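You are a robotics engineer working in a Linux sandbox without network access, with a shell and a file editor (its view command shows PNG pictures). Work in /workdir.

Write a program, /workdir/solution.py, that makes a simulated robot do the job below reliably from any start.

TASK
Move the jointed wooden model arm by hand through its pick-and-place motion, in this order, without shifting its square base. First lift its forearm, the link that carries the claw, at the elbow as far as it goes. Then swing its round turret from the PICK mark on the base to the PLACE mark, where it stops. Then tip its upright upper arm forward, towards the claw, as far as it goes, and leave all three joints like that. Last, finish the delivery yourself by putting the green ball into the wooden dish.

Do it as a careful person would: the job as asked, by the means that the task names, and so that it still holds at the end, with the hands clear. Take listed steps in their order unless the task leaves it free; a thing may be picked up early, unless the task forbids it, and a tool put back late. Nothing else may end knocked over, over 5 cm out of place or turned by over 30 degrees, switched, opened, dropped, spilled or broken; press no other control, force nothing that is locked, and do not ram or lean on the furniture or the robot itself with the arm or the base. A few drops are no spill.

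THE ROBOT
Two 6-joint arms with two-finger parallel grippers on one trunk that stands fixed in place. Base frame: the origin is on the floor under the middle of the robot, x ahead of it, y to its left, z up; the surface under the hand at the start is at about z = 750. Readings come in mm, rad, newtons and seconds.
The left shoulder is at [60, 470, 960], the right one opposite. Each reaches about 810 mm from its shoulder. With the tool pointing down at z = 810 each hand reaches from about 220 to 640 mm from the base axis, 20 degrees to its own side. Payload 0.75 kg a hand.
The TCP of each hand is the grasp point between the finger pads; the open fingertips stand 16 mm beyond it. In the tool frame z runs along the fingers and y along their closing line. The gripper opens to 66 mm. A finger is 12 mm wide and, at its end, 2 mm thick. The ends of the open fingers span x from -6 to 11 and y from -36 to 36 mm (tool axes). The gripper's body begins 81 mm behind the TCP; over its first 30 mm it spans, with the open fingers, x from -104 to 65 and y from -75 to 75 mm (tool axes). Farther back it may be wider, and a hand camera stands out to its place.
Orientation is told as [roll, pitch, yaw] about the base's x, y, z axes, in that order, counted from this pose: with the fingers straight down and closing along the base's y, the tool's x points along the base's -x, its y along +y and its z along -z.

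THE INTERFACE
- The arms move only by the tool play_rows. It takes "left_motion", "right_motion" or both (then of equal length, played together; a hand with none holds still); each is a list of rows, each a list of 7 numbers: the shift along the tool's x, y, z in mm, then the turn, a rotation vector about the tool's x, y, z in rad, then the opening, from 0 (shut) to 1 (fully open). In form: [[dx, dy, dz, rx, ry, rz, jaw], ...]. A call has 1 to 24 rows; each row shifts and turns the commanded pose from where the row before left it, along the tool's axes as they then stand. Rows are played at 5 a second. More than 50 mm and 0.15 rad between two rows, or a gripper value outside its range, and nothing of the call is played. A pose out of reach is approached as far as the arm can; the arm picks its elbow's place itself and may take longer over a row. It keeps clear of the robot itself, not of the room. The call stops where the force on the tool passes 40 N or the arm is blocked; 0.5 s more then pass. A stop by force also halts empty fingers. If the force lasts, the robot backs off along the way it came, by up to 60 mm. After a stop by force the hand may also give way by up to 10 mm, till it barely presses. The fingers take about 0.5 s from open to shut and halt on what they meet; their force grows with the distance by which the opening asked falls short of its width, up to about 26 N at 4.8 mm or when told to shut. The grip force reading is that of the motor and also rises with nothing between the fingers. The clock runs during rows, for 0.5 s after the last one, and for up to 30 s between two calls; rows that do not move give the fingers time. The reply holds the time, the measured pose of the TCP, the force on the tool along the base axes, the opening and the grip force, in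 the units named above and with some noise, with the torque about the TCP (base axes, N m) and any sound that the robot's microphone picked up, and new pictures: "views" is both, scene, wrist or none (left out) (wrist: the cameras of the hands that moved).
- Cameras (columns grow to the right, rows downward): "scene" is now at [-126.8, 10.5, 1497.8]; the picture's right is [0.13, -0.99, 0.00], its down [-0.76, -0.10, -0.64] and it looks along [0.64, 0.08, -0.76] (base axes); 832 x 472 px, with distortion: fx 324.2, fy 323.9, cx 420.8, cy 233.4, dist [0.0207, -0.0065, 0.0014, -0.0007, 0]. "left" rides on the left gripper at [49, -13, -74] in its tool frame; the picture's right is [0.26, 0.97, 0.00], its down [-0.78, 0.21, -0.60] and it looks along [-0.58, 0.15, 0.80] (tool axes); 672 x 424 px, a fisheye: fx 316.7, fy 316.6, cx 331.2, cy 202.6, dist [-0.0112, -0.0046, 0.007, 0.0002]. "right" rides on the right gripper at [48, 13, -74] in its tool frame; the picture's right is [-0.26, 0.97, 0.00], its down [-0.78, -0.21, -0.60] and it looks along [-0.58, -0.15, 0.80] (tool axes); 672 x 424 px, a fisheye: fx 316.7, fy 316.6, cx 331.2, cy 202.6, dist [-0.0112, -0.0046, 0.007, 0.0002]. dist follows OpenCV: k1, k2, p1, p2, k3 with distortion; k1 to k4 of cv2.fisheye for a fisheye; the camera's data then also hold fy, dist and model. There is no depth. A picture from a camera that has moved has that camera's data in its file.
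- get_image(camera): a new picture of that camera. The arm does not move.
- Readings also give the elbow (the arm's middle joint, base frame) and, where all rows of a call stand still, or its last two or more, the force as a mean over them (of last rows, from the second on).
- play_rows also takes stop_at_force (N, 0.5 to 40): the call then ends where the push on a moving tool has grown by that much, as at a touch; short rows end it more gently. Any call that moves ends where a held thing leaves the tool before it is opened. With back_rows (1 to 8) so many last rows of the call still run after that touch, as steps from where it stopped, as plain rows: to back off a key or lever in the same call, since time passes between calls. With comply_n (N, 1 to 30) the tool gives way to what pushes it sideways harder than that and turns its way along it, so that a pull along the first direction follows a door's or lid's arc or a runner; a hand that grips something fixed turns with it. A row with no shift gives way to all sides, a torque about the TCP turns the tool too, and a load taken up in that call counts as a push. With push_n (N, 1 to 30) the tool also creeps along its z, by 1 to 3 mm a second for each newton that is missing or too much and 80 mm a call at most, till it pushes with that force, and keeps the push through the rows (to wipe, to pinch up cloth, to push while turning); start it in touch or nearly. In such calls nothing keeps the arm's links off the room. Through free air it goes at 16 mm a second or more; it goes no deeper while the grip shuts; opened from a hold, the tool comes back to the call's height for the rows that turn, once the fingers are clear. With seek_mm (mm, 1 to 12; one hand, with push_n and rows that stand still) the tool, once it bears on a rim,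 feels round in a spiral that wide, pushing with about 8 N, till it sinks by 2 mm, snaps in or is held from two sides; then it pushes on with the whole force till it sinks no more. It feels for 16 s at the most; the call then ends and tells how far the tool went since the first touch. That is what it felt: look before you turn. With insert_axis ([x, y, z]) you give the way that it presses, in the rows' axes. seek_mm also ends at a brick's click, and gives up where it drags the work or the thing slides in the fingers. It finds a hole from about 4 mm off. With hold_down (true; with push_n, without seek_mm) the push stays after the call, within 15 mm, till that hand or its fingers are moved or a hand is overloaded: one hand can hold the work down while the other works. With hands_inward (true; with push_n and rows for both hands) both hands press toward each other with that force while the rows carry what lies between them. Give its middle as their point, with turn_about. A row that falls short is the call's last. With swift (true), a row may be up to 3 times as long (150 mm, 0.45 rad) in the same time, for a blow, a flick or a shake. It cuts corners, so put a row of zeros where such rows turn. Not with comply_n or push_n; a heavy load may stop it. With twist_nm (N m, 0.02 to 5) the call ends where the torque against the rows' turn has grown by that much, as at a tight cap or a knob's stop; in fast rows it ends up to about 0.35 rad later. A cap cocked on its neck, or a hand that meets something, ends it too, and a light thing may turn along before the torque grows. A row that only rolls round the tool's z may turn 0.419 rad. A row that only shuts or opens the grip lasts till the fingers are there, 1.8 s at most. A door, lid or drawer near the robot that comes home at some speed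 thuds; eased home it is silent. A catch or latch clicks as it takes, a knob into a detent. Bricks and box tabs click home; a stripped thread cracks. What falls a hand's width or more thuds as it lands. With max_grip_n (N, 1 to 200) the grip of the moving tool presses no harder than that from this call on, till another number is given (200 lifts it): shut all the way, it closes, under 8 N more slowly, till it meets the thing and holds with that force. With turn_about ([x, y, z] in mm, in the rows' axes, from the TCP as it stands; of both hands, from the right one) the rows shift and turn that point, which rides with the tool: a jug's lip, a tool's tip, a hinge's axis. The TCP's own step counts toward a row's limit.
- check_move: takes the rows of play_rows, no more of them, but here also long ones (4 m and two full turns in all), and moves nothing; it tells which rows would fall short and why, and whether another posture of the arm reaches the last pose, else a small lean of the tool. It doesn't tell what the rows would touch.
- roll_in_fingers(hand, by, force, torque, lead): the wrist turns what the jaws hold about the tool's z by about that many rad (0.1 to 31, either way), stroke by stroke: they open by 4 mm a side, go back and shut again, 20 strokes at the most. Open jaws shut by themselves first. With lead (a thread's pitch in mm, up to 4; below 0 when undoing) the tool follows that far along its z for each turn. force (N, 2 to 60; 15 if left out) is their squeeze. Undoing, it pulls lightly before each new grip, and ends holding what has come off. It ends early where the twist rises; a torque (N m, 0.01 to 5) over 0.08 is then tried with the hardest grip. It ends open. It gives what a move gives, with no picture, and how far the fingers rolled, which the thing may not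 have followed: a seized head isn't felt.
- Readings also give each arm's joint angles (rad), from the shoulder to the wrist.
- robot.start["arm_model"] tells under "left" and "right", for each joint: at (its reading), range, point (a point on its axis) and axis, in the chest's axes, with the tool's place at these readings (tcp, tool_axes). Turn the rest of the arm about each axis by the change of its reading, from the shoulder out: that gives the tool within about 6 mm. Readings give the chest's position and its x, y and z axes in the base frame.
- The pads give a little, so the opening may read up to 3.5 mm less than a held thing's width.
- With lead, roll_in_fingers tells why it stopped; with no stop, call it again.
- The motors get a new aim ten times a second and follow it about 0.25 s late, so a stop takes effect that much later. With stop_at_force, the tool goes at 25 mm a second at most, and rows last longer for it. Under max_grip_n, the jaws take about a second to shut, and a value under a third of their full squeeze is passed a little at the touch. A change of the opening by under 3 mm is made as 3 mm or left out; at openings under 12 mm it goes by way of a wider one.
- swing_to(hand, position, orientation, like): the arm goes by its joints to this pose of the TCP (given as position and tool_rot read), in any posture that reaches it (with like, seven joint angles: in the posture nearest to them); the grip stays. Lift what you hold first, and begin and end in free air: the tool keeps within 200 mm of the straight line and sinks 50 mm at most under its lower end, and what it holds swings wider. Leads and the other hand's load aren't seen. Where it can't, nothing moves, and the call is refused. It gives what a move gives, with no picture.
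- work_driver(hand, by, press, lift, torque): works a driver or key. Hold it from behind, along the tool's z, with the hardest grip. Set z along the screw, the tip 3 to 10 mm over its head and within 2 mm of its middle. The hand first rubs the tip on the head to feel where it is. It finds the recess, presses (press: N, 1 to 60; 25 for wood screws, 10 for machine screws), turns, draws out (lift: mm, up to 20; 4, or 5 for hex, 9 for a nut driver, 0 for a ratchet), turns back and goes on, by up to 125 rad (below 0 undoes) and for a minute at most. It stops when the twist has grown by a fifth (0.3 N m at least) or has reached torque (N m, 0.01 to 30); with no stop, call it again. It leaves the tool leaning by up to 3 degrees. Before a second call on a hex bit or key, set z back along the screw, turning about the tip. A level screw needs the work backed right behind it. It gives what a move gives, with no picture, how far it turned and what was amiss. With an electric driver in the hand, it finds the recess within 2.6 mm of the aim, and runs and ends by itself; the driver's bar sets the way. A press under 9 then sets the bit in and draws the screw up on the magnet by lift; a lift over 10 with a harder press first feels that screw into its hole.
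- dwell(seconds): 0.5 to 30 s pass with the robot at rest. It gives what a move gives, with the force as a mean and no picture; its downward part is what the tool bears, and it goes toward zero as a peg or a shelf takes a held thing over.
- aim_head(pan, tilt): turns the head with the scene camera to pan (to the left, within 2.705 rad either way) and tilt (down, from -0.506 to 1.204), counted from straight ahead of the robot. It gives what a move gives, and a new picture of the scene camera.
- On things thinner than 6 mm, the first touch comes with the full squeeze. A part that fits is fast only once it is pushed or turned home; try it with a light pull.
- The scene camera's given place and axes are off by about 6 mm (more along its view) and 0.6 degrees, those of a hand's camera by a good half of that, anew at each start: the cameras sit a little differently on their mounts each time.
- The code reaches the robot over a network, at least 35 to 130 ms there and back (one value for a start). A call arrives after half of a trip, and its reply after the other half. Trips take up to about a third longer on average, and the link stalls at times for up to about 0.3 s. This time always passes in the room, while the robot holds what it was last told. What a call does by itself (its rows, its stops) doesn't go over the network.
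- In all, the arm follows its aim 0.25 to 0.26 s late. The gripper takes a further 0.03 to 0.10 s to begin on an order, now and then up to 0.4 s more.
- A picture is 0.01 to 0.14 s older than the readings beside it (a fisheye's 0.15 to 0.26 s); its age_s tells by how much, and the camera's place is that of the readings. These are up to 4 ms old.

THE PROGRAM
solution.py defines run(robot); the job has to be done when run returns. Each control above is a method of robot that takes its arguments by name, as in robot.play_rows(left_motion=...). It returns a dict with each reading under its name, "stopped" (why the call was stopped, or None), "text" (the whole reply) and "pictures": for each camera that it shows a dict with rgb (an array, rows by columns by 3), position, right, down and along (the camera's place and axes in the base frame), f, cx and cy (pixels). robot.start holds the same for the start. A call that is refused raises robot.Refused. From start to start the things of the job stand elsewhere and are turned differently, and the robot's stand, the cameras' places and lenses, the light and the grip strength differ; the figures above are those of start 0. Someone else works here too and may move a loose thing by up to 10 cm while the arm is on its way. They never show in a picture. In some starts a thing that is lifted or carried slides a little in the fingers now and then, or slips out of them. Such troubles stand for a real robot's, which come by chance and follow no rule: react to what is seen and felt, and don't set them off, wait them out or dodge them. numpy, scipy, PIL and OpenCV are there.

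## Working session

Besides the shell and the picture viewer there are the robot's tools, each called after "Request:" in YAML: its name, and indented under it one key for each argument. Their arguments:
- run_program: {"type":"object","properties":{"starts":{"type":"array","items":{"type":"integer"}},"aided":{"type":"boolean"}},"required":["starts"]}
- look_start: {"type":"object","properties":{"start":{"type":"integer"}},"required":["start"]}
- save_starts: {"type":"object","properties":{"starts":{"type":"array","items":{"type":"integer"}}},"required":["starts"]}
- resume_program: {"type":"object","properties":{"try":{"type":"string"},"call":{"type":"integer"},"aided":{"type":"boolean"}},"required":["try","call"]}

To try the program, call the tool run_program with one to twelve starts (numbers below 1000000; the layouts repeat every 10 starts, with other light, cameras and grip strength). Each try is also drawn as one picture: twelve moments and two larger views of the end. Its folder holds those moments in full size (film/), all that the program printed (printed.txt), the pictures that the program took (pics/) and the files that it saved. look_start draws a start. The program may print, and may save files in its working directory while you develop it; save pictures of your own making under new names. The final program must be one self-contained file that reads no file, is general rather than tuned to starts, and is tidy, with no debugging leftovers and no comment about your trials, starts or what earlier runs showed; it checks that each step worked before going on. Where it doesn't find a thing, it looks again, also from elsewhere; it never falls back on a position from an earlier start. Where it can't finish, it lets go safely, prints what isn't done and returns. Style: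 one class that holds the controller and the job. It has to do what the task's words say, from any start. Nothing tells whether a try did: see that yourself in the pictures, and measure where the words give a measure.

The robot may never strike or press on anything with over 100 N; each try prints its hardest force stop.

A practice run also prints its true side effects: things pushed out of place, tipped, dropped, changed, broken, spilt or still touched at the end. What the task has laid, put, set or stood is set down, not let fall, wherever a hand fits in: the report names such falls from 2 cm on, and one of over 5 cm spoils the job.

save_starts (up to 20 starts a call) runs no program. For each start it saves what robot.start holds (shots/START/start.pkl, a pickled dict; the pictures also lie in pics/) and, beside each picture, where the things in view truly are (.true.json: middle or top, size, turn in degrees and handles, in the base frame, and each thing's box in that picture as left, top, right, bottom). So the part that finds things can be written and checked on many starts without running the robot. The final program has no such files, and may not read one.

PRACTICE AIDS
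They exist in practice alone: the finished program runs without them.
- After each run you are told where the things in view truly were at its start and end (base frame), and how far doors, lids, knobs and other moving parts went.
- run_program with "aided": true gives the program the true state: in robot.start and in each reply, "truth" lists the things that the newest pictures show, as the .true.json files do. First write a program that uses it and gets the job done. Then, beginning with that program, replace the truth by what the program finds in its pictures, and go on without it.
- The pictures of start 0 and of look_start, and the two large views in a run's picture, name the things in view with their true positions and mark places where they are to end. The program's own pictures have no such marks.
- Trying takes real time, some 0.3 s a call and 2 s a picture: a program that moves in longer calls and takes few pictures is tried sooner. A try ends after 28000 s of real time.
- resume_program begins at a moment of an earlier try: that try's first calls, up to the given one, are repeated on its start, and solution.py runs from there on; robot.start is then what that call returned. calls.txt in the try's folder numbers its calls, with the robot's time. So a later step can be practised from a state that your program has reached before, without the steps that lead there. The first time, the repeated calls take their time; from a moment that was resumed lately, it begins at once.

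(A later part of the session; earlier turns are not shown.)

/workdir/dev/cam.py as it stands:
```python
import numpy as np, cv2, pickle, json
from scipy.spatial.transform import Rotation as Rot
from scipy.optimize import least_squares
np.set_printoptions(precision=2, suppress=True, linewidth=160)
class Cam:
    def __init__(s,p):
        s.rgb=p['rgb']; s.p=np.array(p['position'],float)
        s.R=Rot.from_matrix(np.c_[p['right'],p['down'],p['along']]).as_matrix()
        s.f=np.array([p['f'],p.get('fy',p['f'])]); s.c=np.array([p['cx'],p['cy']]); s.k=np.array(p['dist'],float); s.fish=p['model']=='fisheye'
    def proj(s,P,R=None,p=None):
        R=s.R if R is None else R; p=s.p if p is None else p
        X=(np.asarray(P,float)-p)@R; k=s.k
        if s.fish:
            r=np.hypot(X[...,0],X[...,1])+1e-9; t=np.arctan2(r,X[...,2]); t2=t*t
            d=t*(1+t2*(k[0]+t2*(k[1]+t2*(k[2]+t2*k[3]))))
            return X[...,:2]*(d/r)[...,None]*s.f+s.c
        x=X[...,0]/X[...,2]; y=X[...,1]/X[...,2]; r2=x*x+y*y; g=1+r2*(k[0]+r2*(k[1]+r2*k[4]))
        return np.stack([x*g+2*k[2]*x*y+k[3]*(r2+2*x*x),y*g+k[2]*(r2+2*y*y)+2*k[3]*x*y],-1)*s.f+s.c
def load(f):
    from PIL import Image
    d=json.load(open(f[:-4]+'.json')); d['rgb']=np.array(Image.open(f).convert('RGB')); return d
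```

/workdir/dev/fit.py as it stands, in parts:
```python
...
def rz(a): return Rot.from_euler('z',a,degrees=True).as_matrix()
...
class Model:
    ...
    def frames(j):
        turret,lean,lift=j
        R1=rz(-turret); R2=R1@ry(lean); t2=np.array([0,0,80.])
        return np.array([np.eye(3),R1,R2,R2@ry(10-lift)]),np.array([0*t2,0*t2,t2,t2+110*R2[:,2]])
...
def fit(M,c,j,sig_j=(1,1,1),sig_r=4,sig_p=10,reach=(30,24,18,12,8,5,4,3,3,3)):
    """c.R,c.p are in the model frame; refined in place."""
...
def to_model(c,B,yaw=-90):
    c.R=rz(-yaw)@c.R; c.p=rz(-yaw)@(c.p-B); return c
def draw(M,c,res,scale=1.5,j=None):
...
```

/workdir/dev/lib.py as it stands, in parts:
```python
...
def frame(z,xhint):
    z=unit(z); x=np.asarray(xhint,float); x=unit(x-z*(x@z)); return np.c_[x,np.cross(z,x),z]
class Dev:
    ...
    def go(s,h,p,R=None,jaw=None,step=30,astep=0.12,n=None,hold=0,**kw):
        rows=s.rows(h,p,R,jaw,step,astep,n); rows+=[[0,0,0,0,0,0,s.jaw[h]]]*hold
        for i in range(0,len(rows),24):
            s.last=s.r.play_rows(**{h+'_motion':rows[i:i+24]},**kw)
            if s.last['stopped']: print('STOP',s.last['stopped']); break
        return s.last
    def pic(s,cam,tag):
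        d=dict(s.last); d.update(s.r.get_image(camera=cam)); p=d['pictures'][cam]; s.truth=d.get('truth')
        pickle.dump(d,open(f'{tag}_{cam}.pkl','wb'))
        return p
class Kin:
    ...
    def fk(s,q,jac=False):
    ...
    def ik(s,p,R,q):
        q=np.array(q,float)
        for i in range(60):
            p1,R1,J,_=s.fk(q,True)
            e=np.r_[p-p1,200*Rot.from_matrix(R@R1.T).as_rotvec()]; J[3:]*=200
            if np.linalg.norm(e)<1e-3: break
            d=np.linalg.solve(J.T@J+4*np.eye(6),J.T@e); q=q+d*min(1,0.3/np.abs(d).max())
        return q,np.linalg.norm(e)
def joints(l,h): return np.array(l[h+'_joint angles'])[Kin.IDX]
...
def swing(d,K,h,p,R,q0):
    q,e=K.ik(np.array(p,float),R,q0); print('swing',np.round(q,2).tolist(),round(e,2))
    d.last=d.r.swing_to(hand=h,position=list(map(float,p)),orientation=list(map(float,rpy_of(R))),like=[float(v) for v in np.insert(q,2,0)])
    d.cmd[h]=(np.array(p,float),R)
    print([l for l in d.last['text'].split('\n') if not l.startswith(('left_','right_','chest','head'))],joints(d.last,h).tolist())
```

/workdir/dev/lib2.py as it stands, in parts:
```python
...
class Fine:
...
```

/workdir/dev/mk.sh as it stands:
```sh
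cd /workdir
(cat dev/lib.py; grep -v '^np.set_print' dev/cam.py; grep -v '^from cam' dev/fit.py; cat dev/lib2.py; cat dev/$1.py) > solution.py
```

```bash
cd /workdir; cat > dev/g5.py <<'EOF'
import sys,glob,time,pickle; sys.path.insert(0,'dev')
from lib import *
from fit import *
from PIL import Image
np.set_printoptions(precision=2)
M=Model(); A=[];E=[]
for run in sorted(glob.glob('runs/010_*')):
    st=pickle.load(open(run+'/start.pkl','rb')); K=Kin(st,'left'); ims=[]; print(run)
    for f in sorted(glob.glob(run+'/v*_left.pkl')):
        d=pickle.load(open(f,'rb'))
        c=to_model(Cam(d['pictures']['left']),d['B'])
        r=fit(M,c,(0,5,21.9),sig_j=(.01,.01,.01))
        q=joints(d,'left'); qc=K.ik(*d['cmd'],q)[0]; J=K.fk(q,True)[2].copy(); J[:3]/=1000
        A.append(J.T@np.r_[d['left_wrist_force'],d['left_wrist_torque']]); E.append(qc-q)
        print(f[-12:-9],r['x'][:6],r['good'],r['tot'],round(r['rms'],2),q,np.round(E[-1]*1000))
        ims.append(draw(M,c,r,0.7))
    ims+=[0*ims[0]]*2
    Image.fromarray(np.concatenate([np.concatenate(ims[i:i+4],1) for i in range(0,16,4)])).save(f'view/{run[-1]}.png')
A=np.array(A);E=np.array(E)
for i in range(6):
    p=np.polyfit(E[:,i],A[:,i],1); print(i,p,np.corrcoef(E[:,i],A[:,i])[0,1])
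EOF
python dev/g5.py
```

```text
runs/010_start1
v00 [-1.   -1.92  1.82 -5.93  1.94  6.06] 187 290 0.27 [ 1.03  0.41  1.73 -1.53  0.94 -1.11] [  2.  -5.  -1.  -3.  -3. -11.]
v01 [-0.74 -2.04  1.43 -6.53  0.59  5.1 ] 171 282 0.29 [ 0.97  0.66  1.71 -2.01  1.15 -0.7 ] [ -2.  -4. -11. -10.   9.   6.]
v02 [-0.57 -2.11  1.6  -0.4   1.94  4.67] 134 225 0.34 [ 0.97  0.66  1.71 -2.02  1.15 -2.26] [-1. -8. -8. -3.  4. -6.]
v03 [-0.66 -2.13  1.71 -3.31  1.84  5.96] 173 260 0.36 [ 0.95  0.7   1.68 -2.04  1.15 -1.46] [ -4.  -8. -12.  -4.   2.  -0.]
v04 [-0.72 -1.95  1.58 -6.66  0.85  5.6 ] 161 287 0.37 [ 0.95  0.7   1.66 -1.91  1.01 -0.76] [ -2. -18.  -3.   0.  -1.   4.]
v05 [-0.47 -1.82  2.31 -6.61 -1.13  6.64] 109 262 0.41 [ 0.76  0.59  1.94 -2.62  0.8  -0.32] [ -4. -41.   1. -11.   0.   7.]
v06 [-1.09 -1.52  1.69 -6.8   3.48  7.96] 135 239 0.34 [ 0.63  0.57  1.98 -3.05  0.77 -0.06] [-156.  -31.  -25. -526.   23.  320.]
v07 [-1.24 -1.41  1.66 -6.44  4.13  8.59] 139 242 0.39 [ 0.63  0.57  1.98 -3.05  0.77 -0.06] [ -365.   103.  -304. -1299.   222.   802.]
v08 [-1.13 -1.47  1.68 -6.56  4.01  8.07] 141 245 0.4 [ 0.63  0.57  1.98 -3.06  0.76 -0.05] [ -447.   363.  -842. -1715.   563.  1143.]
v09 [-0.52 -1.93  1.64 -6.55  1.41  6.42] 130 213 0.21 [ 0.63  0.57  1.98 -3.06  0.76 -0.49] [ -447.   365.  -843. -1719.   565.  1146.]
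v10 [-1.04 -1.68  2.17 -5.16  2.63  9.95] 193 272 0.45 [ 0.64  0.21  2.02 -2.85  0.18 -0.27] [ -494.   519.  -938. -2259.  1166.  1676.]
v11 [-0.88 -1.35  1.75 -3.7  -2.2   9.26] 192 282 0.39 [ 1.02  0.57  1.29 -1.12  1.15 -1.48] [ -556.  -393.   602.  -598. -1424.  -102.]
v12 [-0.81 -1.94  1.62 -5.74 -2.16  2.11] 203 300 0.27 [ 1.07  0.61  1.4  -1.35  1.18 -0.2 ] [ -620.  -399.   655. -2593.  -727.  1874.]
v13 [-0.83 -1.83  1.15 -4.62  0.66  4.04] 206 284 0.3 [ 1.04  1.14  0.27 -1.06  1.68 -1.29] [ -169.  -835.  1459.  -251. -1065.  -203.]
runs/010_start2
v00 [-0.7  -1.44  2.05 -6.76  8.43  4.  ] 208 289 0.35 [ 0.88  0.19  2.08 -1.73  0.83 -0.93] [ 2. -4. -0. -4. -3. -8.]
v01 [-0.43 -1.43  1.78 -7.71  7.31  5.82] 162 258 0.35 [ 0.81  0.5   2.05 -2.22  1.16 -0.47] [-1. -7. -2. -9.  8.  4.]
v02 [-0.37 -1.43  1.86 -1.59  8.5   1.57] 119 219 0.39 [ 0.81  0.5   2.05 -2.23  1.17 -2.04] [-1. -9. -2. -2.  3. -3.]
v03 [-0.51 -1.55  1.85 -4.17  9.35  4.97] 167 248 0.38 [ 0.8   0.54  2.03 -2.25  1.17 -1.23] [ -1.  -7. -12.   1.  -0.  -5.]
v04 [-0.6  -1.18  2.15 -7.04  8.3   6.4 ] 150 289 0.44 [ 0.79  0.54  2.01 -2.16  1.   -0.51] [ -4. -21.  -4.  -1.  -1.   1.]
v05 [-0.47 -1.52  2.22 -6.17  6.08  6.71] 130 265 0.36 [ 0.53  0.47  2.19 -2.96  0.89 -0.09] [ -3. -37.  -1.  -2.   1.   1.]
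v06 [-0.58 -1.46  2.14 -5.68  7.02  7.  ] 137 262 0.33 [ 0.5   0.46  2.2  -3.06  0.87 -0.05] [-275.    9.  -93. -797.   63.  412.]
v07 [-0.59 -1.5   2.09 -5.9   6.99  6.91] 137 262 0.36 [ 0.5   0.46  2.2  -3.06  0.88 -0.05] [ -453.   173.  -441. -1456.   278.   795.]
v08 [-0.56 -1.47  2.15 -5.77  6.84  6.99] 133 263 0.33 [ 0.5   0.46  2.2  -3.06  0.88 -0.05] [ -497.   436.  -988. -1807.   607.  1089.]
v09 [ 0.57 -1.99  1.61 -6.14  1.85  2.87] 143 219 0.36 [ 0.5   0.46  2.2  -3.06  0.88 -0.48] [ -498.   438.  -988. -1802.   608.  1080.]
v10 [-0.86 -1.45  2.02 -3.83  7.    8.95] 170 273 0.31 [ 0.51  0.05  2.22 -2.84  0.23 -0.28] [ -555.   653. -1103. -2308.  1275.  1598.]
v11 [-0.86 -0.82  1.89 -5.36  5.84  5.89] 181 279 0.35 [ 0.93  0.41  1.56 -1.15  1.14 -1.35] [ -728.  -332.   470.  -533. -1642.  -405.]
v12 [ -0.64  -1.29   1.92 -10.12   3.67   1.06] 207 302 0.29 [ 0.98  0.47  1.64 -1.37  1.2  -0.08] [ -817.  -342.   534. -2906.  -553.  1925.]
v13 [-0.75 -1.25  1.07 -8.13  7.93  1.97] 200 248 0.29 [ 0.93  1.13  0.26 -1.06  1.86 -1.48] [ -241. -1035.  1768.  -441. -1418.   110.]
runs/010_start6
v00 [-1.47  0.97  2.84 -8.42  6.21  1.62] 248 289 0.26 [ 1.14  0.04  2.28 -1.58  1.03 -0.89] [ 2.  0.  1. -5.  0. -5.]
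v01 [-0.31  0.96  3.68 -8.14  5.8   2.37] 206 253 0.31 [ 1.06  0.38  2.29 -2.03  1.33 -0.43] [ -4.   1. -11.  -9.   8.   5.]
v02 [  0.14   1.     3.99 -10.3    9.47   2.56] 116 202 0.41 [ 1.06  0.38  2.29 -2.04  1.34 -1.99] [-1. -4. -8.  1.  3. -6.]
v03 [-0.15  0.95  4.04 -8.92  8.28  2.25] 139 245 0.33 [ 1.03  0.43  2.27 -2.06  1.34 -1.19] [ -3.  -4.  -9. -10.   2.   1.]
v04 [-0.45  1.23  2.46 -9.85  5.05  5.88] 159 289 0.52 [ 1.02  0.43  2.26 -1.99  1.16 -0.45] [ -2. -22.  -2.  -3.   4.   3.]
v05 [ 1.48  0.41  3.02 -9.05  4.49  4.76] 152 273 0.4 [ 0.74  0.34  2.49 -2.74  1.07 -0.13] [ -4. -35.   6. -10.   3.   1.]
v06 [ 1.09  0.89  2.69 -7.02  9.35  7.81] 147 242 0.37 [ 0.59  0.33  2.51 -3.06  1.07 -0.03] [-285.  -20.  -38. -622.   13.  215.]
v07 [ 1.05  0.88  2.69 -7.11  9.43  7.78] 150 244 0.38 [ 0.59  0.33  2.51 -3.06  1.07 -0.03] [ -537.   107.  -331. -1353.   135.   536.]
v08 [ 1.17  0.78  2.72 -7.41  8.97  7.38] 154 244 0.4 [ 0.59  0.33  2.51 -3.06  1.07 -0.03] [ -595.   306.  -754. -1775.   379.   787.]
v09 [ 1.43  0.52  2.93 -7.93  9.18  5.83] 127 208 0.45 [ 0.59  0.33  2.51 -3.06  1.06 -0.47] [ -595.   308.  -754. -1775.   380.   787.]
v10 [ 0.74 -0.46  1.87 -5.89  6.69  8.16] 202 270 0.43 [ 0.6  -0.21  2.52 -2.85  0.27 -0.25] [ -660.   590.  -831. -2278.  1150.  1350.]
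v11 [-2.88  1.31  2.23 -5.8   2.2   3.86] 204 280 0.39 [ 1.12  0.19  1.9  -1.17  1.18 -1.2 ] [ -832.  -403.   471.  -390. -1602.  -654.]
v12 [-2.28  0.99  2.41 -5.84  3.13  3.21] 206 298 0.29 [ 1.18  0.28  1.96 -1.35  1.26  0.07] [ -941.  -421.   559. -2750.  -625.  1621.]
v13 [-4.66 -0.29  1.26 -5.42  6.99  0.13] 142 218 0.25 [ 1.07  0.73  1.02 -0.97  1.8  -1.23] [ -151.  -843.  1256.  -513. -1167.   -21.]
0 [ 0.7  -0.27] 0.15987258280945651
1 [4.63 1.23] 0.5339133944392784
2 [-0.26  0.82] -0.10782401177476389
3 [0.1  0.18] 0.17269506937196522
4 [-1.77 -0.02] -0.714167251138961
5 [-0.02  0.01] -0.1921554697903836
```

View /workdir/view/2.png

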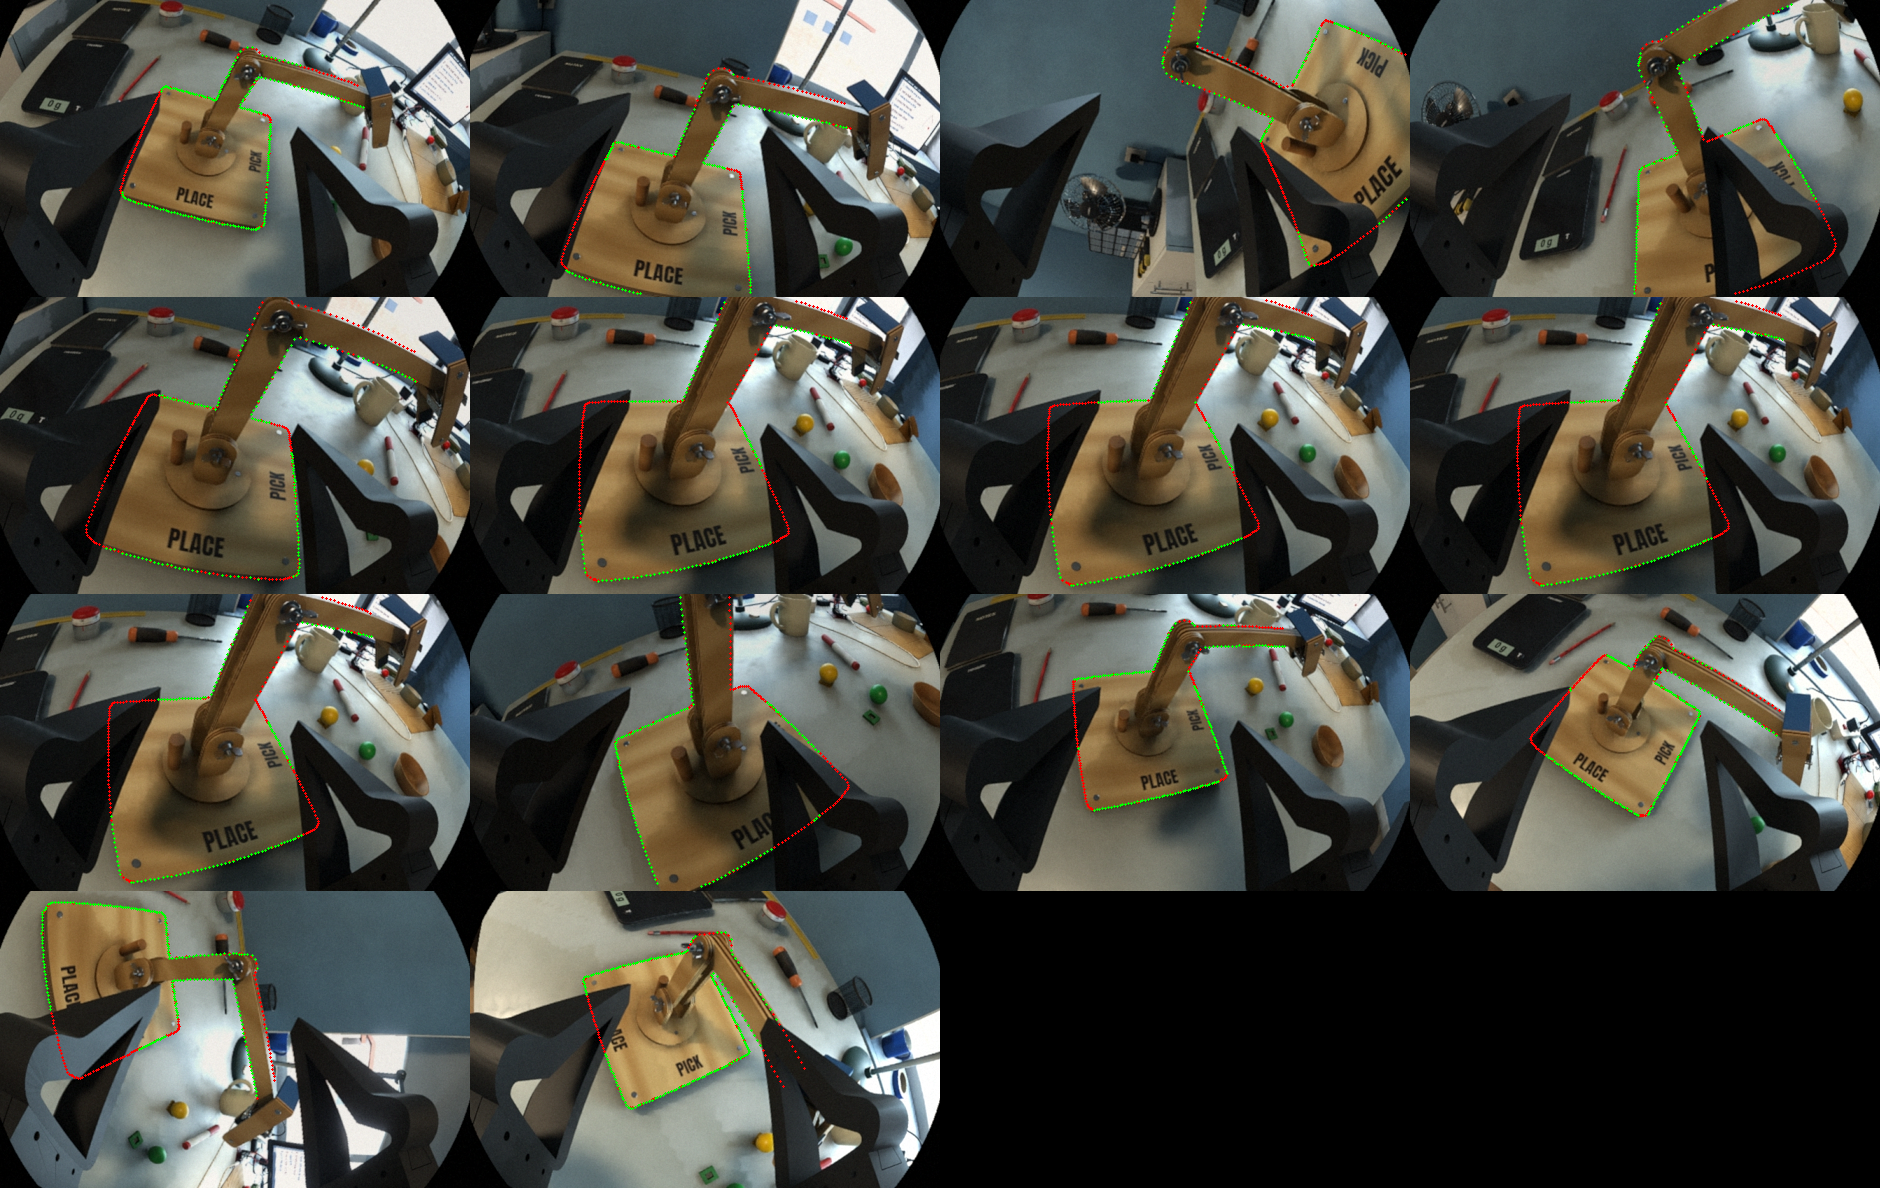

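```bash
cd /workdir; cat > dev/g6.py <<'EOF'
import sys,pickle; sys.path.insert(0,'dev')
from lib import *
from fit import rz,ry,Model
np.set_printoptions(precision=2)
st=pickle.load(open('shots/0/start.pkl','rb')); K=Kin(st,'left'); print(K.rng.T, Kin(st,'right').rng.T)
W=rz(-90)
for B in [(590,110),(590,210),(490,210),(490,110),(610,90),(470,230)]:
    B=np.r_[B,750.]; q=np.array([1,.7,1.6,1.1,-1.1,.8]); print(B)
    for j in [(0,5,21.9),(0,5,50),(30,5,50),(60,5,50),(90,5,50),(90,30,50)]:
        R,t=Model.frames(j); p=B+W@(t[3]+R[3]@(55,8,0)); Rt=W@R[3]@frame((0,1,0),(1,0,0))
        q,e=K.ik(p,Rt,q); print('  ',j,q,round(e,2))
EOF
python dev/g6.py; python - <<'EOF'
from PIL import Image
import pickle,numpy as np
a=[pickle.load(open(f'/workdir/runs/010_start6/v{i:02d}_left.pkl','rb'))['pictures']['left']['rgb'] for i in (0,1,11,13)]
a=[np.array(Image.fromarray(x[20:300,220:600]).resize((950,700),Image.BICUBIC)) for x in a]
Image.fromarray(np.r_[np.concatenate(a[:2],1),np.concatenate(a[2:],1)]).save('/workdir/view/a.png')
EOF
```

```text
[[-3.05 -1.82  0.03 -3.05 -1.83 -3.05]
 [ 3.05  1.22  3.11  3.05  2.2   3.05]] [[-3.05 -1.82  0.03 -3.05 -1.83 -3.05]
 [ 3.05  1.22  3.11  3.05  2.2   3.05]]
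[590. 110. 750.]
   (0, 5, 21.9) [ 0.9   0.94  1.12  1.21 -0.99  0.72] 0.0
   (0, 5, 50) [ 0.89  0.87  1.17  1.21 -0.97  1.19] 0.0
   (30, 5, 50) [ 0.75  0.65  1.62  0.34 -0.73  1.92] 0.0
   (60, 5, 50) [ 0.52  0.61  1.68 -0.72 -0.87  2.7 ] 0.0
   (90, 5, 50) [ 0.34  0.77  1.37 -1.38 -1.29  3.15] 0.0
   (90, 30, 50) [ 0.38  0.71  1.64 -1.3  -1.31  2.49] 0.0
[590. 210. 750.]
   (0, 5, 21.9) [ 0.76  0.73  1.57  0.97 -1.    1.03] 0.0
   (0, 5, 50) [ 0.75  0.65  1.6   0.97 -0.97  1.49] 0.0
   (30, 5, 50) [ 0.56  0.5   1.91  0.05 -0.84  2.15] 0.0
   (60, 5, 50) [ 0.3   0.52  1.87 -0.9  -1.05  2.74] 0.0
   (90, 5, 50) [ 0.14  0.7   1.51 -1.49 -1.46  3.11] 0.0
   (90, 30, 50) [ 0.16  0.65  1.77 -1.45 -1.47  2.45] 0.0
[490. 210. 750.]
   (0, 5, 21.9) [ 0.94  0.58  1.88  1.05 -1.19  1.11] 0.0
   (0, 5, 50) [ 0.92  0.5   1.92  1.06 -1.16  1.56] 0.0
   (30, 5, 50) [ 0.73  0.34  2.23  0.24 -1.01  2.05] 0.0
   (60, 5, 50) [ 0.4   0.32  2.26 -0.73 -1.13  2.54] 0.0
   (90, 5, 50) [ 0.18  0.47  1.97 -1.43 -1.46  2.87] 0.0
   (90, 30, 50) [ 0.21  0.47  2.19 -1.39 -1.47  2.22] 0.0
[490. 110. 750.]
   (0, 5, 21.9) [ 1.06  0.77  1.47  1.23 -1.18  0.86] 0.0
   (0, 5, 50) [ 1.05  0.7   1.52  1.24 -1.16  1.32] 0.0
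   (30, 5, 50) [ 0.92  0.49  1.93  0.51 -0.92  1.85] 0.0
   (60, 5, 50) [ 0.66  0.43  2.06 -0.48 -0.97  2.47] 0.0
   (90, 5, 50) [ 0.42  0.53  1.84 -1.26 -1.28  2.9 ] 0.0
   (90, 30, 50) [ 0.48  0.53  2.05 -1.15 -1.32  2.25] 0.0
[610.  90. 750.]
   (0, 5, 21.9) [ 0.89  1.06  0.88  1.29 -0.94  0.58] 0.0
   (0, 5, 50) [ 0.88  0.98  0.95  1.29 -0.93  1.07] 0.0
   (30, 5, 50) [ 0.75  0.72  1.47  0.37 -0.66  1.88] 0.0
   (60, 5, 50) [ 0.54  0.68  1.55 -0.74 -0.81  2.75] 0.0
   (90, 5, 50) [ 0.36  0.85  1.21 -1.39 -1.25  3.23] 0.0
   (90, 30, 50) [ 0.4   0.78  1.51 -1.3  -1.27  2.56] 0.0
[470. 230. 750.]
   (0, 5, 21.9) [ 0.95  0.52  2.    1.04 -1.23  1.17] 0.0
   (0, 5, 50) [ 0.93  0.44  2.04  1.04 -1.19  1.62] 0.0
   (30, 5, 50) [ 0.72  0.28  2.34  0.23 -1.06  2.07] 0.0
   (60, 5, 50) [ 0.36  0.27  2.36 -0.75 -1.18  2.52] 0.0
   (90, 5, 50) [ 0.13  0.42  2.07 -1.46 -1.49  2.83] 0.0
   (90, 30, 50) [ 0.16  0.43  2.28 -1.43 -1.51  2.17] 0.0
```

View /workdir/view/a.png

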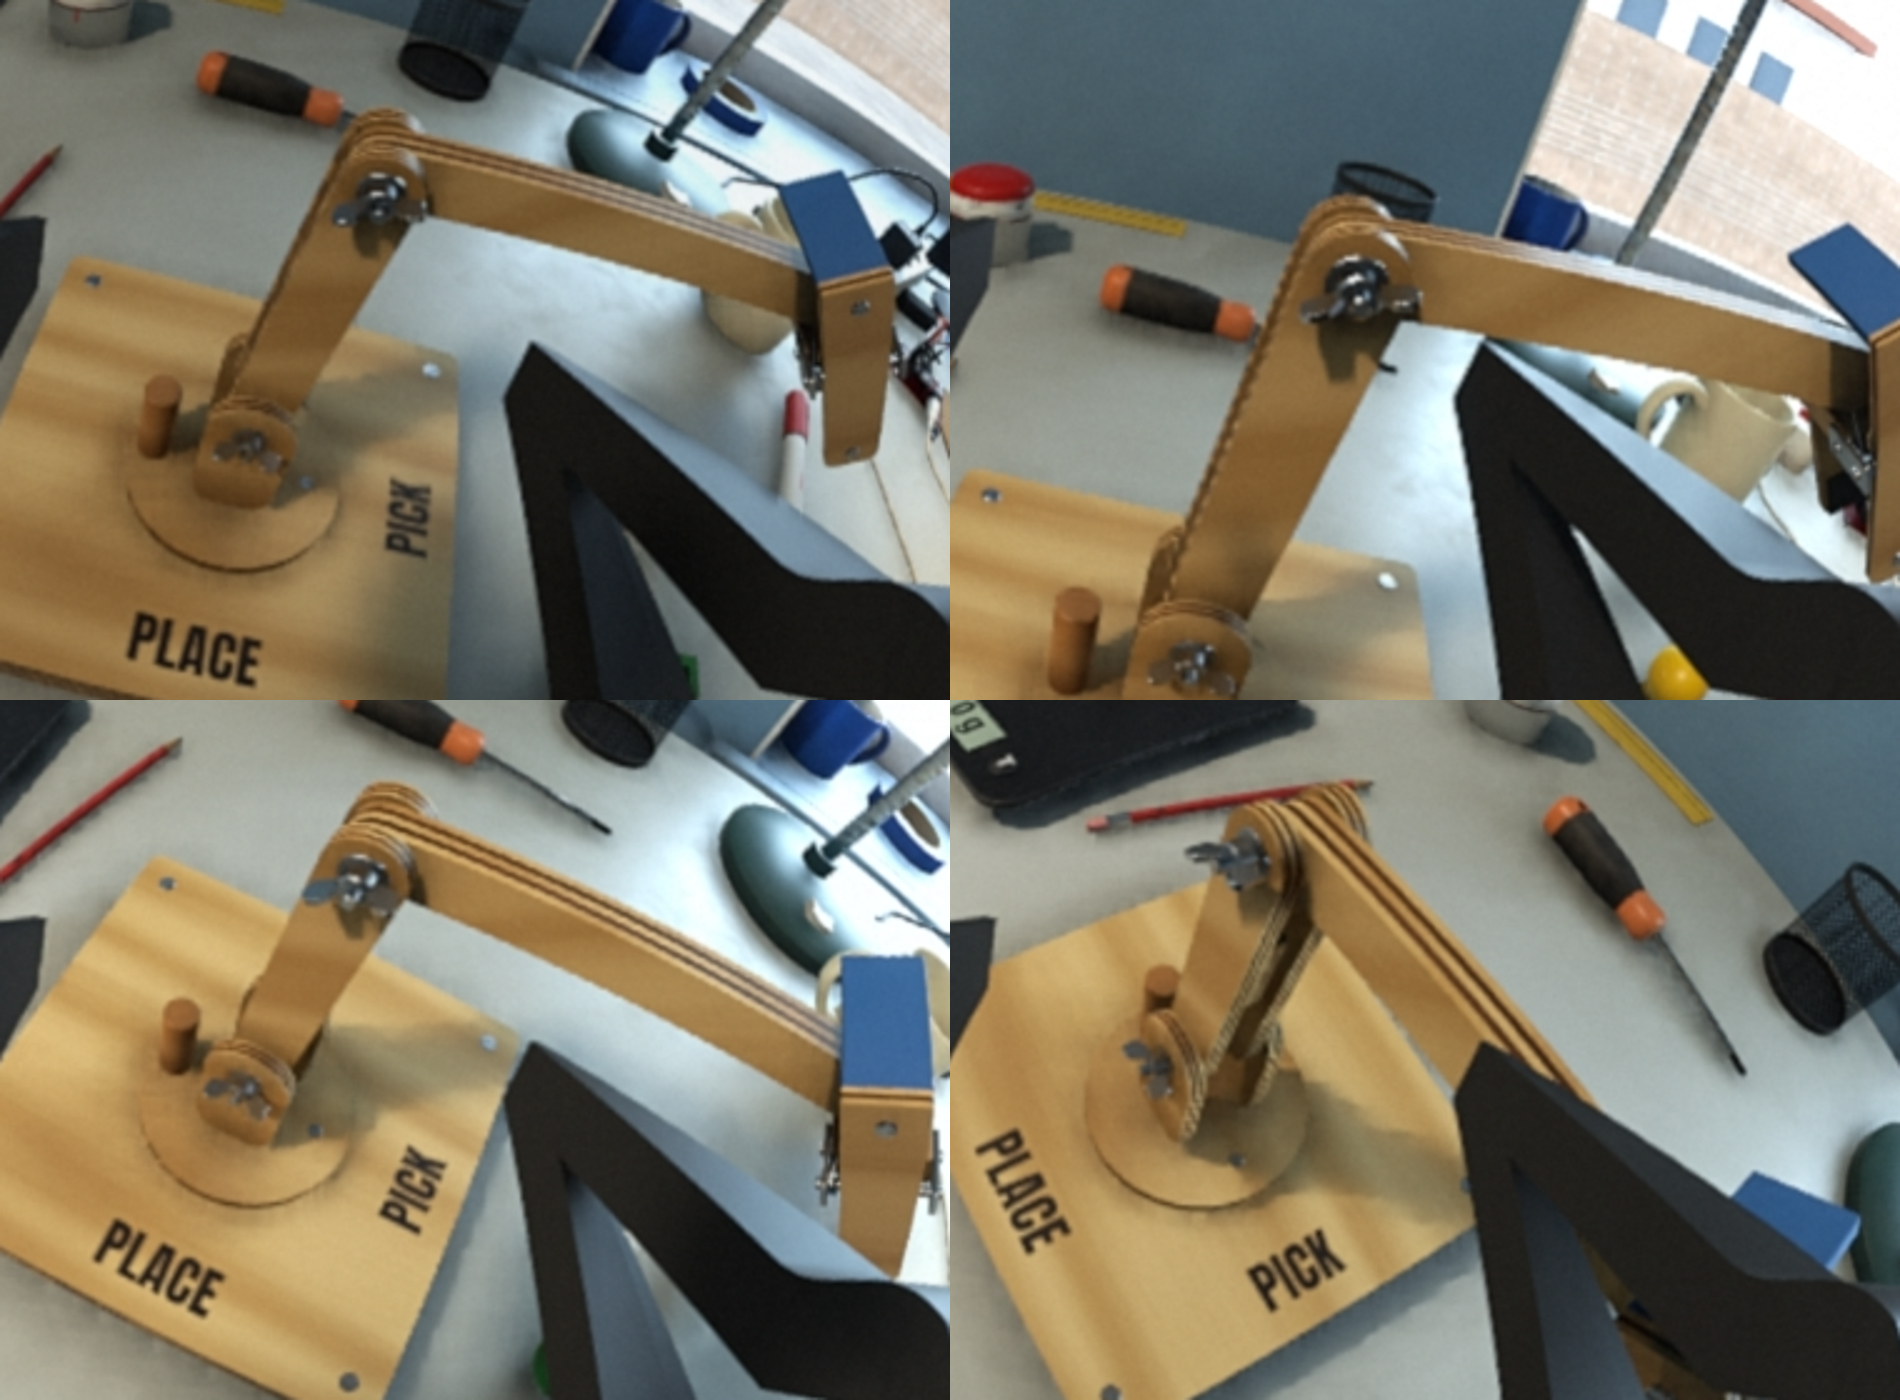

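```bash
cd /workdir; cat > dev/e10.py <<'EOF'
def run(robot):
    d=Dev(robot); h='left'; F=Fine(d,h); K=F.K
    T={t['name']:t for t in robot.start['truth']}; B=np.array(T['wooden turret']['pivot'])-(0,0,27)
    pickle.dump({k:v for k,v in robot.start.items()},open('start.pkl','wb'))
    d.go('right',(230,-330,1080))
    n=[0]
    def snap():
        d.last=robot.dwell(seconds=0.7); d.pic(h,f'v{n[0]:02d}'); n[0]+=1
        D=pickle.load(open(f'v{n[0]-1:02d}_left.pkl','rb')); D['cmd']=d.cmd[h]; D['B']=B; pickle.dump(D,open(f'v{n[0]-1:02d}_left.pkl','wb'))
    def pose(yaw,pitch,roll,back,Z,side):
        z=rz(-yaw)@[np.cos(np.radians(pitch)),0,-np.sin(np.radians(pitch))]
        R=frame(z,(0,0,1))@rz(roll)
        return B+(0,0,Z)+rz(-yaw)@(0,-side,0)-back*z,R
    swing(d,K,h,*pose(0,15,0,130,190,20),[1,0.5,1.8,1.2,-1.0,2.2]); snap()
    for a in [(0,0,0,80,200,40),(0,0,45,90,200,40),(0,0,90,80,200,60),(0,0,0,110,220,20),(20,0,0,90,200,30),(30,0,30,90,200,30),(45,0,60,90,200,30),(60,0,90,90,200,40),(60,0,170,90,200,40),(60,0,270,90,200,0),(60,0,360,90,200,10),(75,0,340,90,200,20),(90,0,360,90,200,20),(90,0,320,90,200,20),(90,10,360,130,220,0),(45,10,340,110,200,0),(20,0,290,110,200,0),(0,0,270,110,200,0)]:
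        d.go(h,*pose(*a),step=20,astep=0.12)
        if a[2]!=170: snap()
EOF
sh dev/mk.sh e10
```

```text
(no output)
```

Request:
run_program:
  starts: [1,2,6,14]
  aided: true

```text
start 1: the program ran to its end; ended at 70 s after 56 calls; force stops 0; side effects: none; picture: runs/011_start1/film.png
truly, at the start (base frame, mm): wooden forearm middle [593.0, -4.0, 946.0], turned to 21.9 degrees (shut 0.0, open 50.0); wooden turret middle [590.0, 113.0, 791.0], turned to 0.0 degrees (shut 0.0, open 90.0); wooden upper arm middle [590.0, 105.0, 884.0], turned to 25.0 degrees (shut 0.0, open 25.0); green ball middle [545.0, -239.0, 766.0], turned 172.0 degrees; wooden dish top [340.0, -179.0, 754.0], turned -176.0 degrees; upper wing nut middle [573.0, 100.0, 939.0], turned to -0.0 degrees (shut 0.0, open -180.0); blue claw tab middle [575.0, -47.0, 952.0], turned to -6.0 degrees (shut -6.0, open 16.0); wooden dish middle [340.0, -179.0, 765.0], turned -176.0 degrees; lower wing nut middle [567.0, 110.0, 830.0], turned to 0.0 degrees (shut 0.0, open -180.0); lamp shade middle [576.0, -304.0, 1127.0], turned to -0.0 degrees (shut 0.0, open -35.0); wooden arm middle [590.0, 110.0, 762.0], turned -90.0 degrees; green ball seat middle [550.0, -130.0, 752.0], turned -90.0 degrees
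truly, at the end (base frame, mm): wooden forearm middle [593.0, -4.0, 946.0], turned to 21.9 degrees (shut 0.0, open 50.0); wooden turret middle [590.0, 113.0, 791.0], turned to 0.0 degrees (shut 0.0, open 90.0); wooden upper arm middle [590.0, 105.0, 884.0], turned to 25.0 degrees (shut 0.0, open 25.0); green ball middle [545.0, -239.0, 766.0], turned 172.0 degrees; wooden dish top [340.0, -179.0, 754.0], turned -176.0 degrees; upper wing nut middle [573.0, 100.0, 939.0], turned to -0.0 degrees (shut 0.0, open -180.0); lower wing nut middle [567.0, 110.0, 830.0], turned to 0.0 degrees (shut 0.0, open -180.0); blue claw tab middle [575.0, -47.0, 952.0], turned to -6.0 degrees (shut -6.0, open 16.0); wooden arm middle [590.0, 110.0, 762.0], turned -90.0 degrees; green ball seat middle [550.0, -130.0, 752.0], turned -90.0 degrees; pencil middle [710.0, 270.0, 754.0], turned -10.0 degrees; yellow ball middle [650.0, -130.0, 770.0], turned -90.0 degrees; lamp shade middle [576.0, -304.0, 1127.0], turned to -0.0 degrees (shut 0.0, open -35.0); yellow ball seat middle [650.0, -130.0, 752.0], turned -70.0 degrees; wooden dish middle [340.0, -179.0, 765.0], turned -176.0 degrees; kitchen scale middle [680.0, 400.0, 759.0], turned -85.0 degrees
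truly, parts that move: wooden forearm turns from 0 (shut) to 50 (open) degrees: 21.9 at the start, 21.9 to 21.9 on the way, 21.9 at the end; wooden turret turns from 0 (shut) to 90 (open) degrees: 0 at the start, 0 to 0 on the way, 0 at the end; wooden upper arm turns from 0 (shut) to 25 (open) degrees: 25 at the start, 25 to 25 on the way, 25 at the end; upper wing nut turns from 0 (shut) to -180 (open) degrees: -0 at the start, -0 to -0 on the way, -0 at the end; blue claw tab turns from -6 (shut) to 16 (open) degrees: -6 at the start, -6 to -6 on the way, -6 at the end; lower wing nut turns from 0 (shut) to -180 (open) degrees: 0 at the start, 0 to 0 on the way, 0 at the end; lamp shade turns from 0 (shut) to -35 (open) degrees: -0 at the start, -0 to -0 on the way, -0 at the end; kitchen scale tare button slides from 0 (shut) to 2 (open) mm: -0 at the start, -0 to -0 on the way, -0 at the end
swing [1.06, 0.48, 1.71, 1.5, -1.01, 2.14] 0.0
['time: 6.4'] [1.059, 0.478, 1.716, 1.499, -0.997, 2.135]

start 2: the program ran to its end; ended at 67 s after 56 calls; force stops 0; side effects: none; picture: runs/011_start2/film.png
truly, at the start (base frame, mm): wooden forearm middle [593.0, 96.0, 946.0], turned to 21.9 degrees (shut 0.0, open 50.0); wooden turret middle [590.0, 213.0, 791.0], turned to 0.0 degrees (shut 0.0, open 90.0); wooden upper arm middle [590.0, 205.0, 884.0], turned to 25.0 degrees (shut 0.0, open 25.0); green ball middle [568.0, -74.0, 766.0], turned 162.0 degrees; wooden dish top [485.0, -181.0, 754.0], turned 50.0 degrees; blue claw tab middle [575.0, 52.0, 952.0], turned to -6.0 degrees (shut -6.0, open 16.0); lamp shade middle [576.0, -204.0, 1127.0], turned to -0.0 degrees (shut 0.0, open -35.0); upper wing nut middle [573.0, 200.0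, 939.0], turned to -0.0 degrees (shut 0.0, open -180.0); wooden dish middle [485.0, -181.0, 765.0], turned 50.0 degrees; green ball seat middle [550.0, -30.0, 752.0], turned -90.0 degrees
truly, at the end (base frame, mm): wooden forearm middle [593.0, 96.0, 946.0], turned to 21.9 degrees (shut 0.0, open 50.0); wooden turret middle [590.0, 213.0, 791.0], turned to 0.0 degrees (shut 0.0, open 90.0); wooden upper arm middle [590.0, 205.0, 884.0], turned to 25.0 degrees (shut 0.0, open 25.0); green ball middle [568.0, -74.0, 766.0], turned 162.0 degrees; wooden dish top [485.0, -181.0, 754.0], turned 50.0 degrees; upper wing nut middle [573.0, 200.0, 939.0], turned to -0.0 degrees (shut 0.0, open -180.0); lower wing nut middle [567.0, 210.0, 830.0], turned to 0.0 degrees (shut 0.0, open -180.0); blue claw tab middle [575.0, 52.0, 952.0], turned to -6.0 degrees (shut -6.0, open 16.0); wooden arm middle [590.0, 210.0, 762.0], turned -90.0 degrees; green ball seat middle [550.0, -30.0, 752.0], turned -90.0 degrees; pencil middle [710.0, 370.0, 754.0], turned -10.0 degrees; yellow ball middle [650.0, -30.0, 770.0], turned -90.0 degrees; lamp shade middle [576.0, -204.0, 1127.0], turned to -0.0 degrees (shut 0.0, open -35.0); kitchen scale middle [680.0, 500.0, 759.0], turned -85.0 degrees; wooden dish middle [485.0, -181.0, 765.0], turned 50.0 degrees
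truly, parts that move: wooden forearm turns from 0 (shut) to 50 (open) degrees: 21.9 at the start, 21.9 to 21.9 on the way, 21.9 at the end; wooden turret turns from 0 (shut) to 90 (open) degrees: 0 at the start, 0 to 0 on the way, 0 at the end; wooden upper arm turns from 0 (shut) to 25 (open) degrees: 25 at the start, 25 to 25 on the way, 25 at the end; blue claw tab turns from -6 (shut) to 16 (open) degrees: -6 at the start, -6 to -6 on the way, -6 at the end; lamp shade turns from 0 (shut) to -35 (open) degrees: -0 at the start, -0 to -0 on the way, -0 at the end; upper wing nut turns from 0 (shut) to -180 (open) degrees: -0 at the start, -0 to -0 on the way, -0 at the end; lower wing nut turns from 0 (shut) to -180 (open) degrees: 0 at the start, 0 to 0 on the way, 0 at the end; kitchen scale tare button slides from 0 (shut) to 2 (open) mm: -0 at the start, -0 to -0 on the way, -0 at the end
swing [0.92, 0.26, 2.08, 1.29, -0.93, 2.35] 0.0
['time: 6.5'] [0.923, 0.267, 2.073, 1.295, -0.927, 2.339]

start 6: the program ran to its end; ended at 67 s after 56 calls; force stops 0; side effects: none; picture: runs/011_start6/film.png
truly, at the start (base frame, mm): wooden forearm middle [493.0, 96.0, 946.0], turned to 21.9 degrees (shut 0.0, open 50.0); wooden turret middle [490.0, 213.0, 791.0], turned to 0.0 degrees (shut 0.0, open 90.0); wooden upper arm middle [490.0, 205.0, 884.0], turned to 25.0 degrees (shut 0.0, open 25.0); green ball middle [453.0, 35.0, 766.0], turned 103.0 degrees; wooden dish top [332.0, -77.0, 754.0], turned -70.0 degrees; blue claw tab middle [475.0, 52.0, 952.0], turned to -6.0 degrees (shut -6.0, open 16.0); upper wing nut middle [473.0, 200.0, 939.0], turned to -0.0 degrees (shut 0.0, open -180.0); lamp shade middle [476.0, -204.0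, 1127.0], turned to -0.0 degrees (shut 0.0, open -35.0); lower wing nut middle [467.0, 210.0, 830.0], turned to 0.0 degrees (shut 0.0, open -180.0); wooden dish middle [332.0, -77.0, 765.0], turned -70.0 degrees; green ball seat middle [450.0, -30.0, 752.0], turned -90.0 degrees; lamp arm middle [643.0, -109.0, 1189.0], turned to -0.0 degrees (shut 0.0, open 30.0); wooden arm middle [490.0, 210.0, 762.0], turned -90.0 degrees; yellow ball middle [550.0, -30.0, 770.0], turned -90.0 degrees; yellow ball seat middle [550.0, -30.0, 752.0], turned -70.0 degrees; kitchen scale tare button middle [499.0, 438.0, 769.0], slid to -0.0 (shut 0.0, open 2.0)
truly, at the end (base frame, mm): wooden forearm middle [493.0, 96.0, 946.0], turned to 21.9 degrees (shut 0.0, open 50.0); wooden turret middle [490.0, 213.0, 791.0], turned to 0.0 degrees (shut 0.0, open 90.0); wooden upper arm middle [490.0, 205.0, 884.0], turned to 25.0 degrees (shut 0.0, open 25.0); green ball middle [453.0, 35.0, 766.0], turned 103.0 degrees; wooden dish top [332.0, -77.0, 754.0], turned -70.0 degrees; upper wing nut middle [473.0, 200.0, 939.0], turned to -0.0 degrees (shut 0.0, open -180.0); lower wing nut middle [467.0, 210.0, 830.0], turned to 0.0 degrees (shut 0.0, open -180.0); blue claw tab middle [475.0, 52.0, 952.0], turned to -6.0 degrees (shut -6.0, open 16.0); wooden arm middle [490.0, 210.0, 762.0], turned -90.0 degrees; lamp shade middle [476.0, -204.0, 1127.0], turned to -0.0 degrees (shut 0.0, open -35.0); kitchen scale tare button middle [499.0, 438.0, 769.0], slid to -0.0 (shut 0.0, open 2.0); green ball seat middle [450.0, -30.0, 752.0], turned -90.0 degrees; pencil middle [610.0, 370.0, 754.0], turned -10.0 degrees; yellow ball middle [550.0, -30.0, 770.0], turned -90.0 degrees; wooden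 dish middle [332.0, -77.0, 765.0], turned -70.0 degrees; kitchen scale middle [580.0, 500.0, 759.0], turned -85.0 degrees
truly, parts that move: wooden forearm turns from 0 (shut) to 50 (open) degrees: 21.9 at the start, 21.9 to 21.9 on the way, 21.9 at the end; wooden turret turns from 0 (shut) to 90 (open) degrees: 0 at the start, 0 to 0 on the way, 0 at the end; wooden upper arm turns from 0 (shut) to 25 (open) degrees: 25 at the start, 25 to 25 on the way, 25 at the end; blue claw tab turns from -6 (shut) to 16 (open) degrees: -6 at the start, -6 to -6 on the way, -6 at the end; upper wing nut turns from 0 (shut) to -180 (open) degrees: -0 at the start, -0 to -0 on the way, -0 at the end; lamp shade turns from 0 (shut) to -35 (open) degrees: -0 at the start, -0 to -0 on the way, -0 at the end; lower wing nut turns from 0 (shut) to -180 (open) degrees: 0 at the start, 0 to 0 on the way, 0 at the end; lamp arm turns from 0 (shut) to 30 (open) degrees: -0 at the start, -0 to -0 on the way, -0 at the end
swing [1.19, 0.14, 2.27, 1.47, -1.13, 2.38] 0.0
['time: 6.9'] [1.185, 0.14, 2.267, 1.468, -1.11, 2.377]

start 14: the program ran to its end; ended at 71 s after 56 calls; force stops 0; side effects: none; picture: runs/011_start14/film.png
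truly, at the start (base frame, mm): wooden forearm middle [543.0, 46.0, 946.0], turned to 21.9 degrees (shut 0.0, open 50.0); wooden turret middle [540.0, 163.0, 791.0], turned to 0.0 degrees (shut 0.0, open 90.0); wooden upper arm middle [540.0, 155.0, 884.0], turned to 25.0 degrees (shut 0.0, open 25.0); green ball middle [536.0, -43.0, 766.0], turned 37.0 degrees; wooden dish top [415.0, -101.0, 754.0], turned 56.0 degrees; upper wing nut middle [523.0, 150.0, 939.0], turned to -0.0 degrees (shut 0.0, open -180.0); blue claw tab middle [525.0, 3.0, 952.0], turned to -6.0 degrees (shut -6.0, open 16.0); lower wing nut middle [517.0, 160.0, 830.0], turned to 0.0 degrees (shut 0.0, open -180.0); cardboard chute middle [555.0, -706.0, 792.0], turned -90.0 degrees; wooden arm middle [540.0, 160.0, 762.0], turned -90.0 degrees; lamp shade middle [531.0, -273.0, 1126.0], turned to -1.5 degrees (shut 0.0, open -35.0); duct tape roll middle [682.0, -694.0, 777.0], turned -90.0 degrees; kitchen scale tare button middle [549.0, 388.0, 769.0], slid to -0.0 (shut 0.0, open 2.0); computer mouse middle [610.0, -875.0, 766.0], turned -98.0 degrees
truly, at the end (base frame, mm): wooden forearm middle [543.0, 46.0, 946.0], turned to 21.9 degrees (shut 0.0, open 50.0); wooden turret middle [540.0, 163.0, 791.0], turned to 0.0 degrees (shut 0.0, open 90.0); wooden upper arm middle [540.0, 155.0, 884.0], turned to 25.0 degrees (shut 0.0, open 25.0); green ball middle [536.0, -43.0, 766.0], turned 37.0 degrees; wooden dish top [415.0, -101.0, 754.0], turned 56.0 degrees; upper wing nut middle [523.0, 150.0, 939.0], turned to -0.0 degrees (shut 0.0, open -180.0); lower wing nut middle [517.0, 160.0, 830.0], turned to 0.0 degrees (shut 0.0, open -180.0); blue claw tab middle [525.0, 3.0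, 952.0], turned to -6.0 degrees (shut -6.0, open 16.0); wooden arm middle [540.0, 160.0, 762.0], turned -90.0 degrees; green ball seat middle [500.0, -80.0, 752.0], turned -90.0 degrees; kitchen scale tare button middle [549.0, 388.0, 769.0], slid to -0.0 (shut 0.0, open 2.0); lamp shade middle [531.0, -273.0, 1126.0], turned to -1.5 degrees (shut 0.0, open -35.0); wooden dish middle [415.0, -101.0, 765.0], turned 56.0 degrees; pencil middle [660.0, 320.0, 754.0], turned -10.0 degrees; yellow ball middle [600.0, -80.0, 770.0], turned -90.0 degrees; kitchen scale middle [630.0, 450.0, 759.0], turned -85.0 degrees
truly, parts that move: wooden forearm turns from 0 (shut) to 50 (open) degrees: 21.9 at the start, 21.9 to 21.9 on the way, 21.9 at the end; wooden turret turns from 0 (shut) to 90 (open) degrees: 0 at the start, 0 to 0 on the way, 0 at the end; wooden upper arm turns from 0 (shut) to 25 (open) degrees: 25 at the start, 25 to 25 on the way, 25 at the end; upper wing nut turns from 0 (shut) to -180 (open) degrees: -0 at the start, -0 to -0 on the way, -0 at the end; blue claw tab turns from -6 (shut) to 16 (open) degrees: -6 at the start, -6 to -6 on the way, -6 at the end; lower wing nut turns from 0 (shut) to -180 (open) degrees: 0 at the start, 0 to 0 on the way, 0 at the end; lamp shade turns from 0 (shut) to -35 (open) degrees: -1.5 at the start, -1.5 to -1.5 on the way, -1.5 at the end; kitchen scale tare button slides from 0 (shut) to 2 (open) mm: -0 at the start, -0 to -0 on the way, -0 at the end
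swing [1.12, 0.3, 2.01, 1.46, -1.06, 2.28] 0.0
['time: 7.1'] [1.112, 0.307, 2.007, 1.461, -1.052, 2.278]
```

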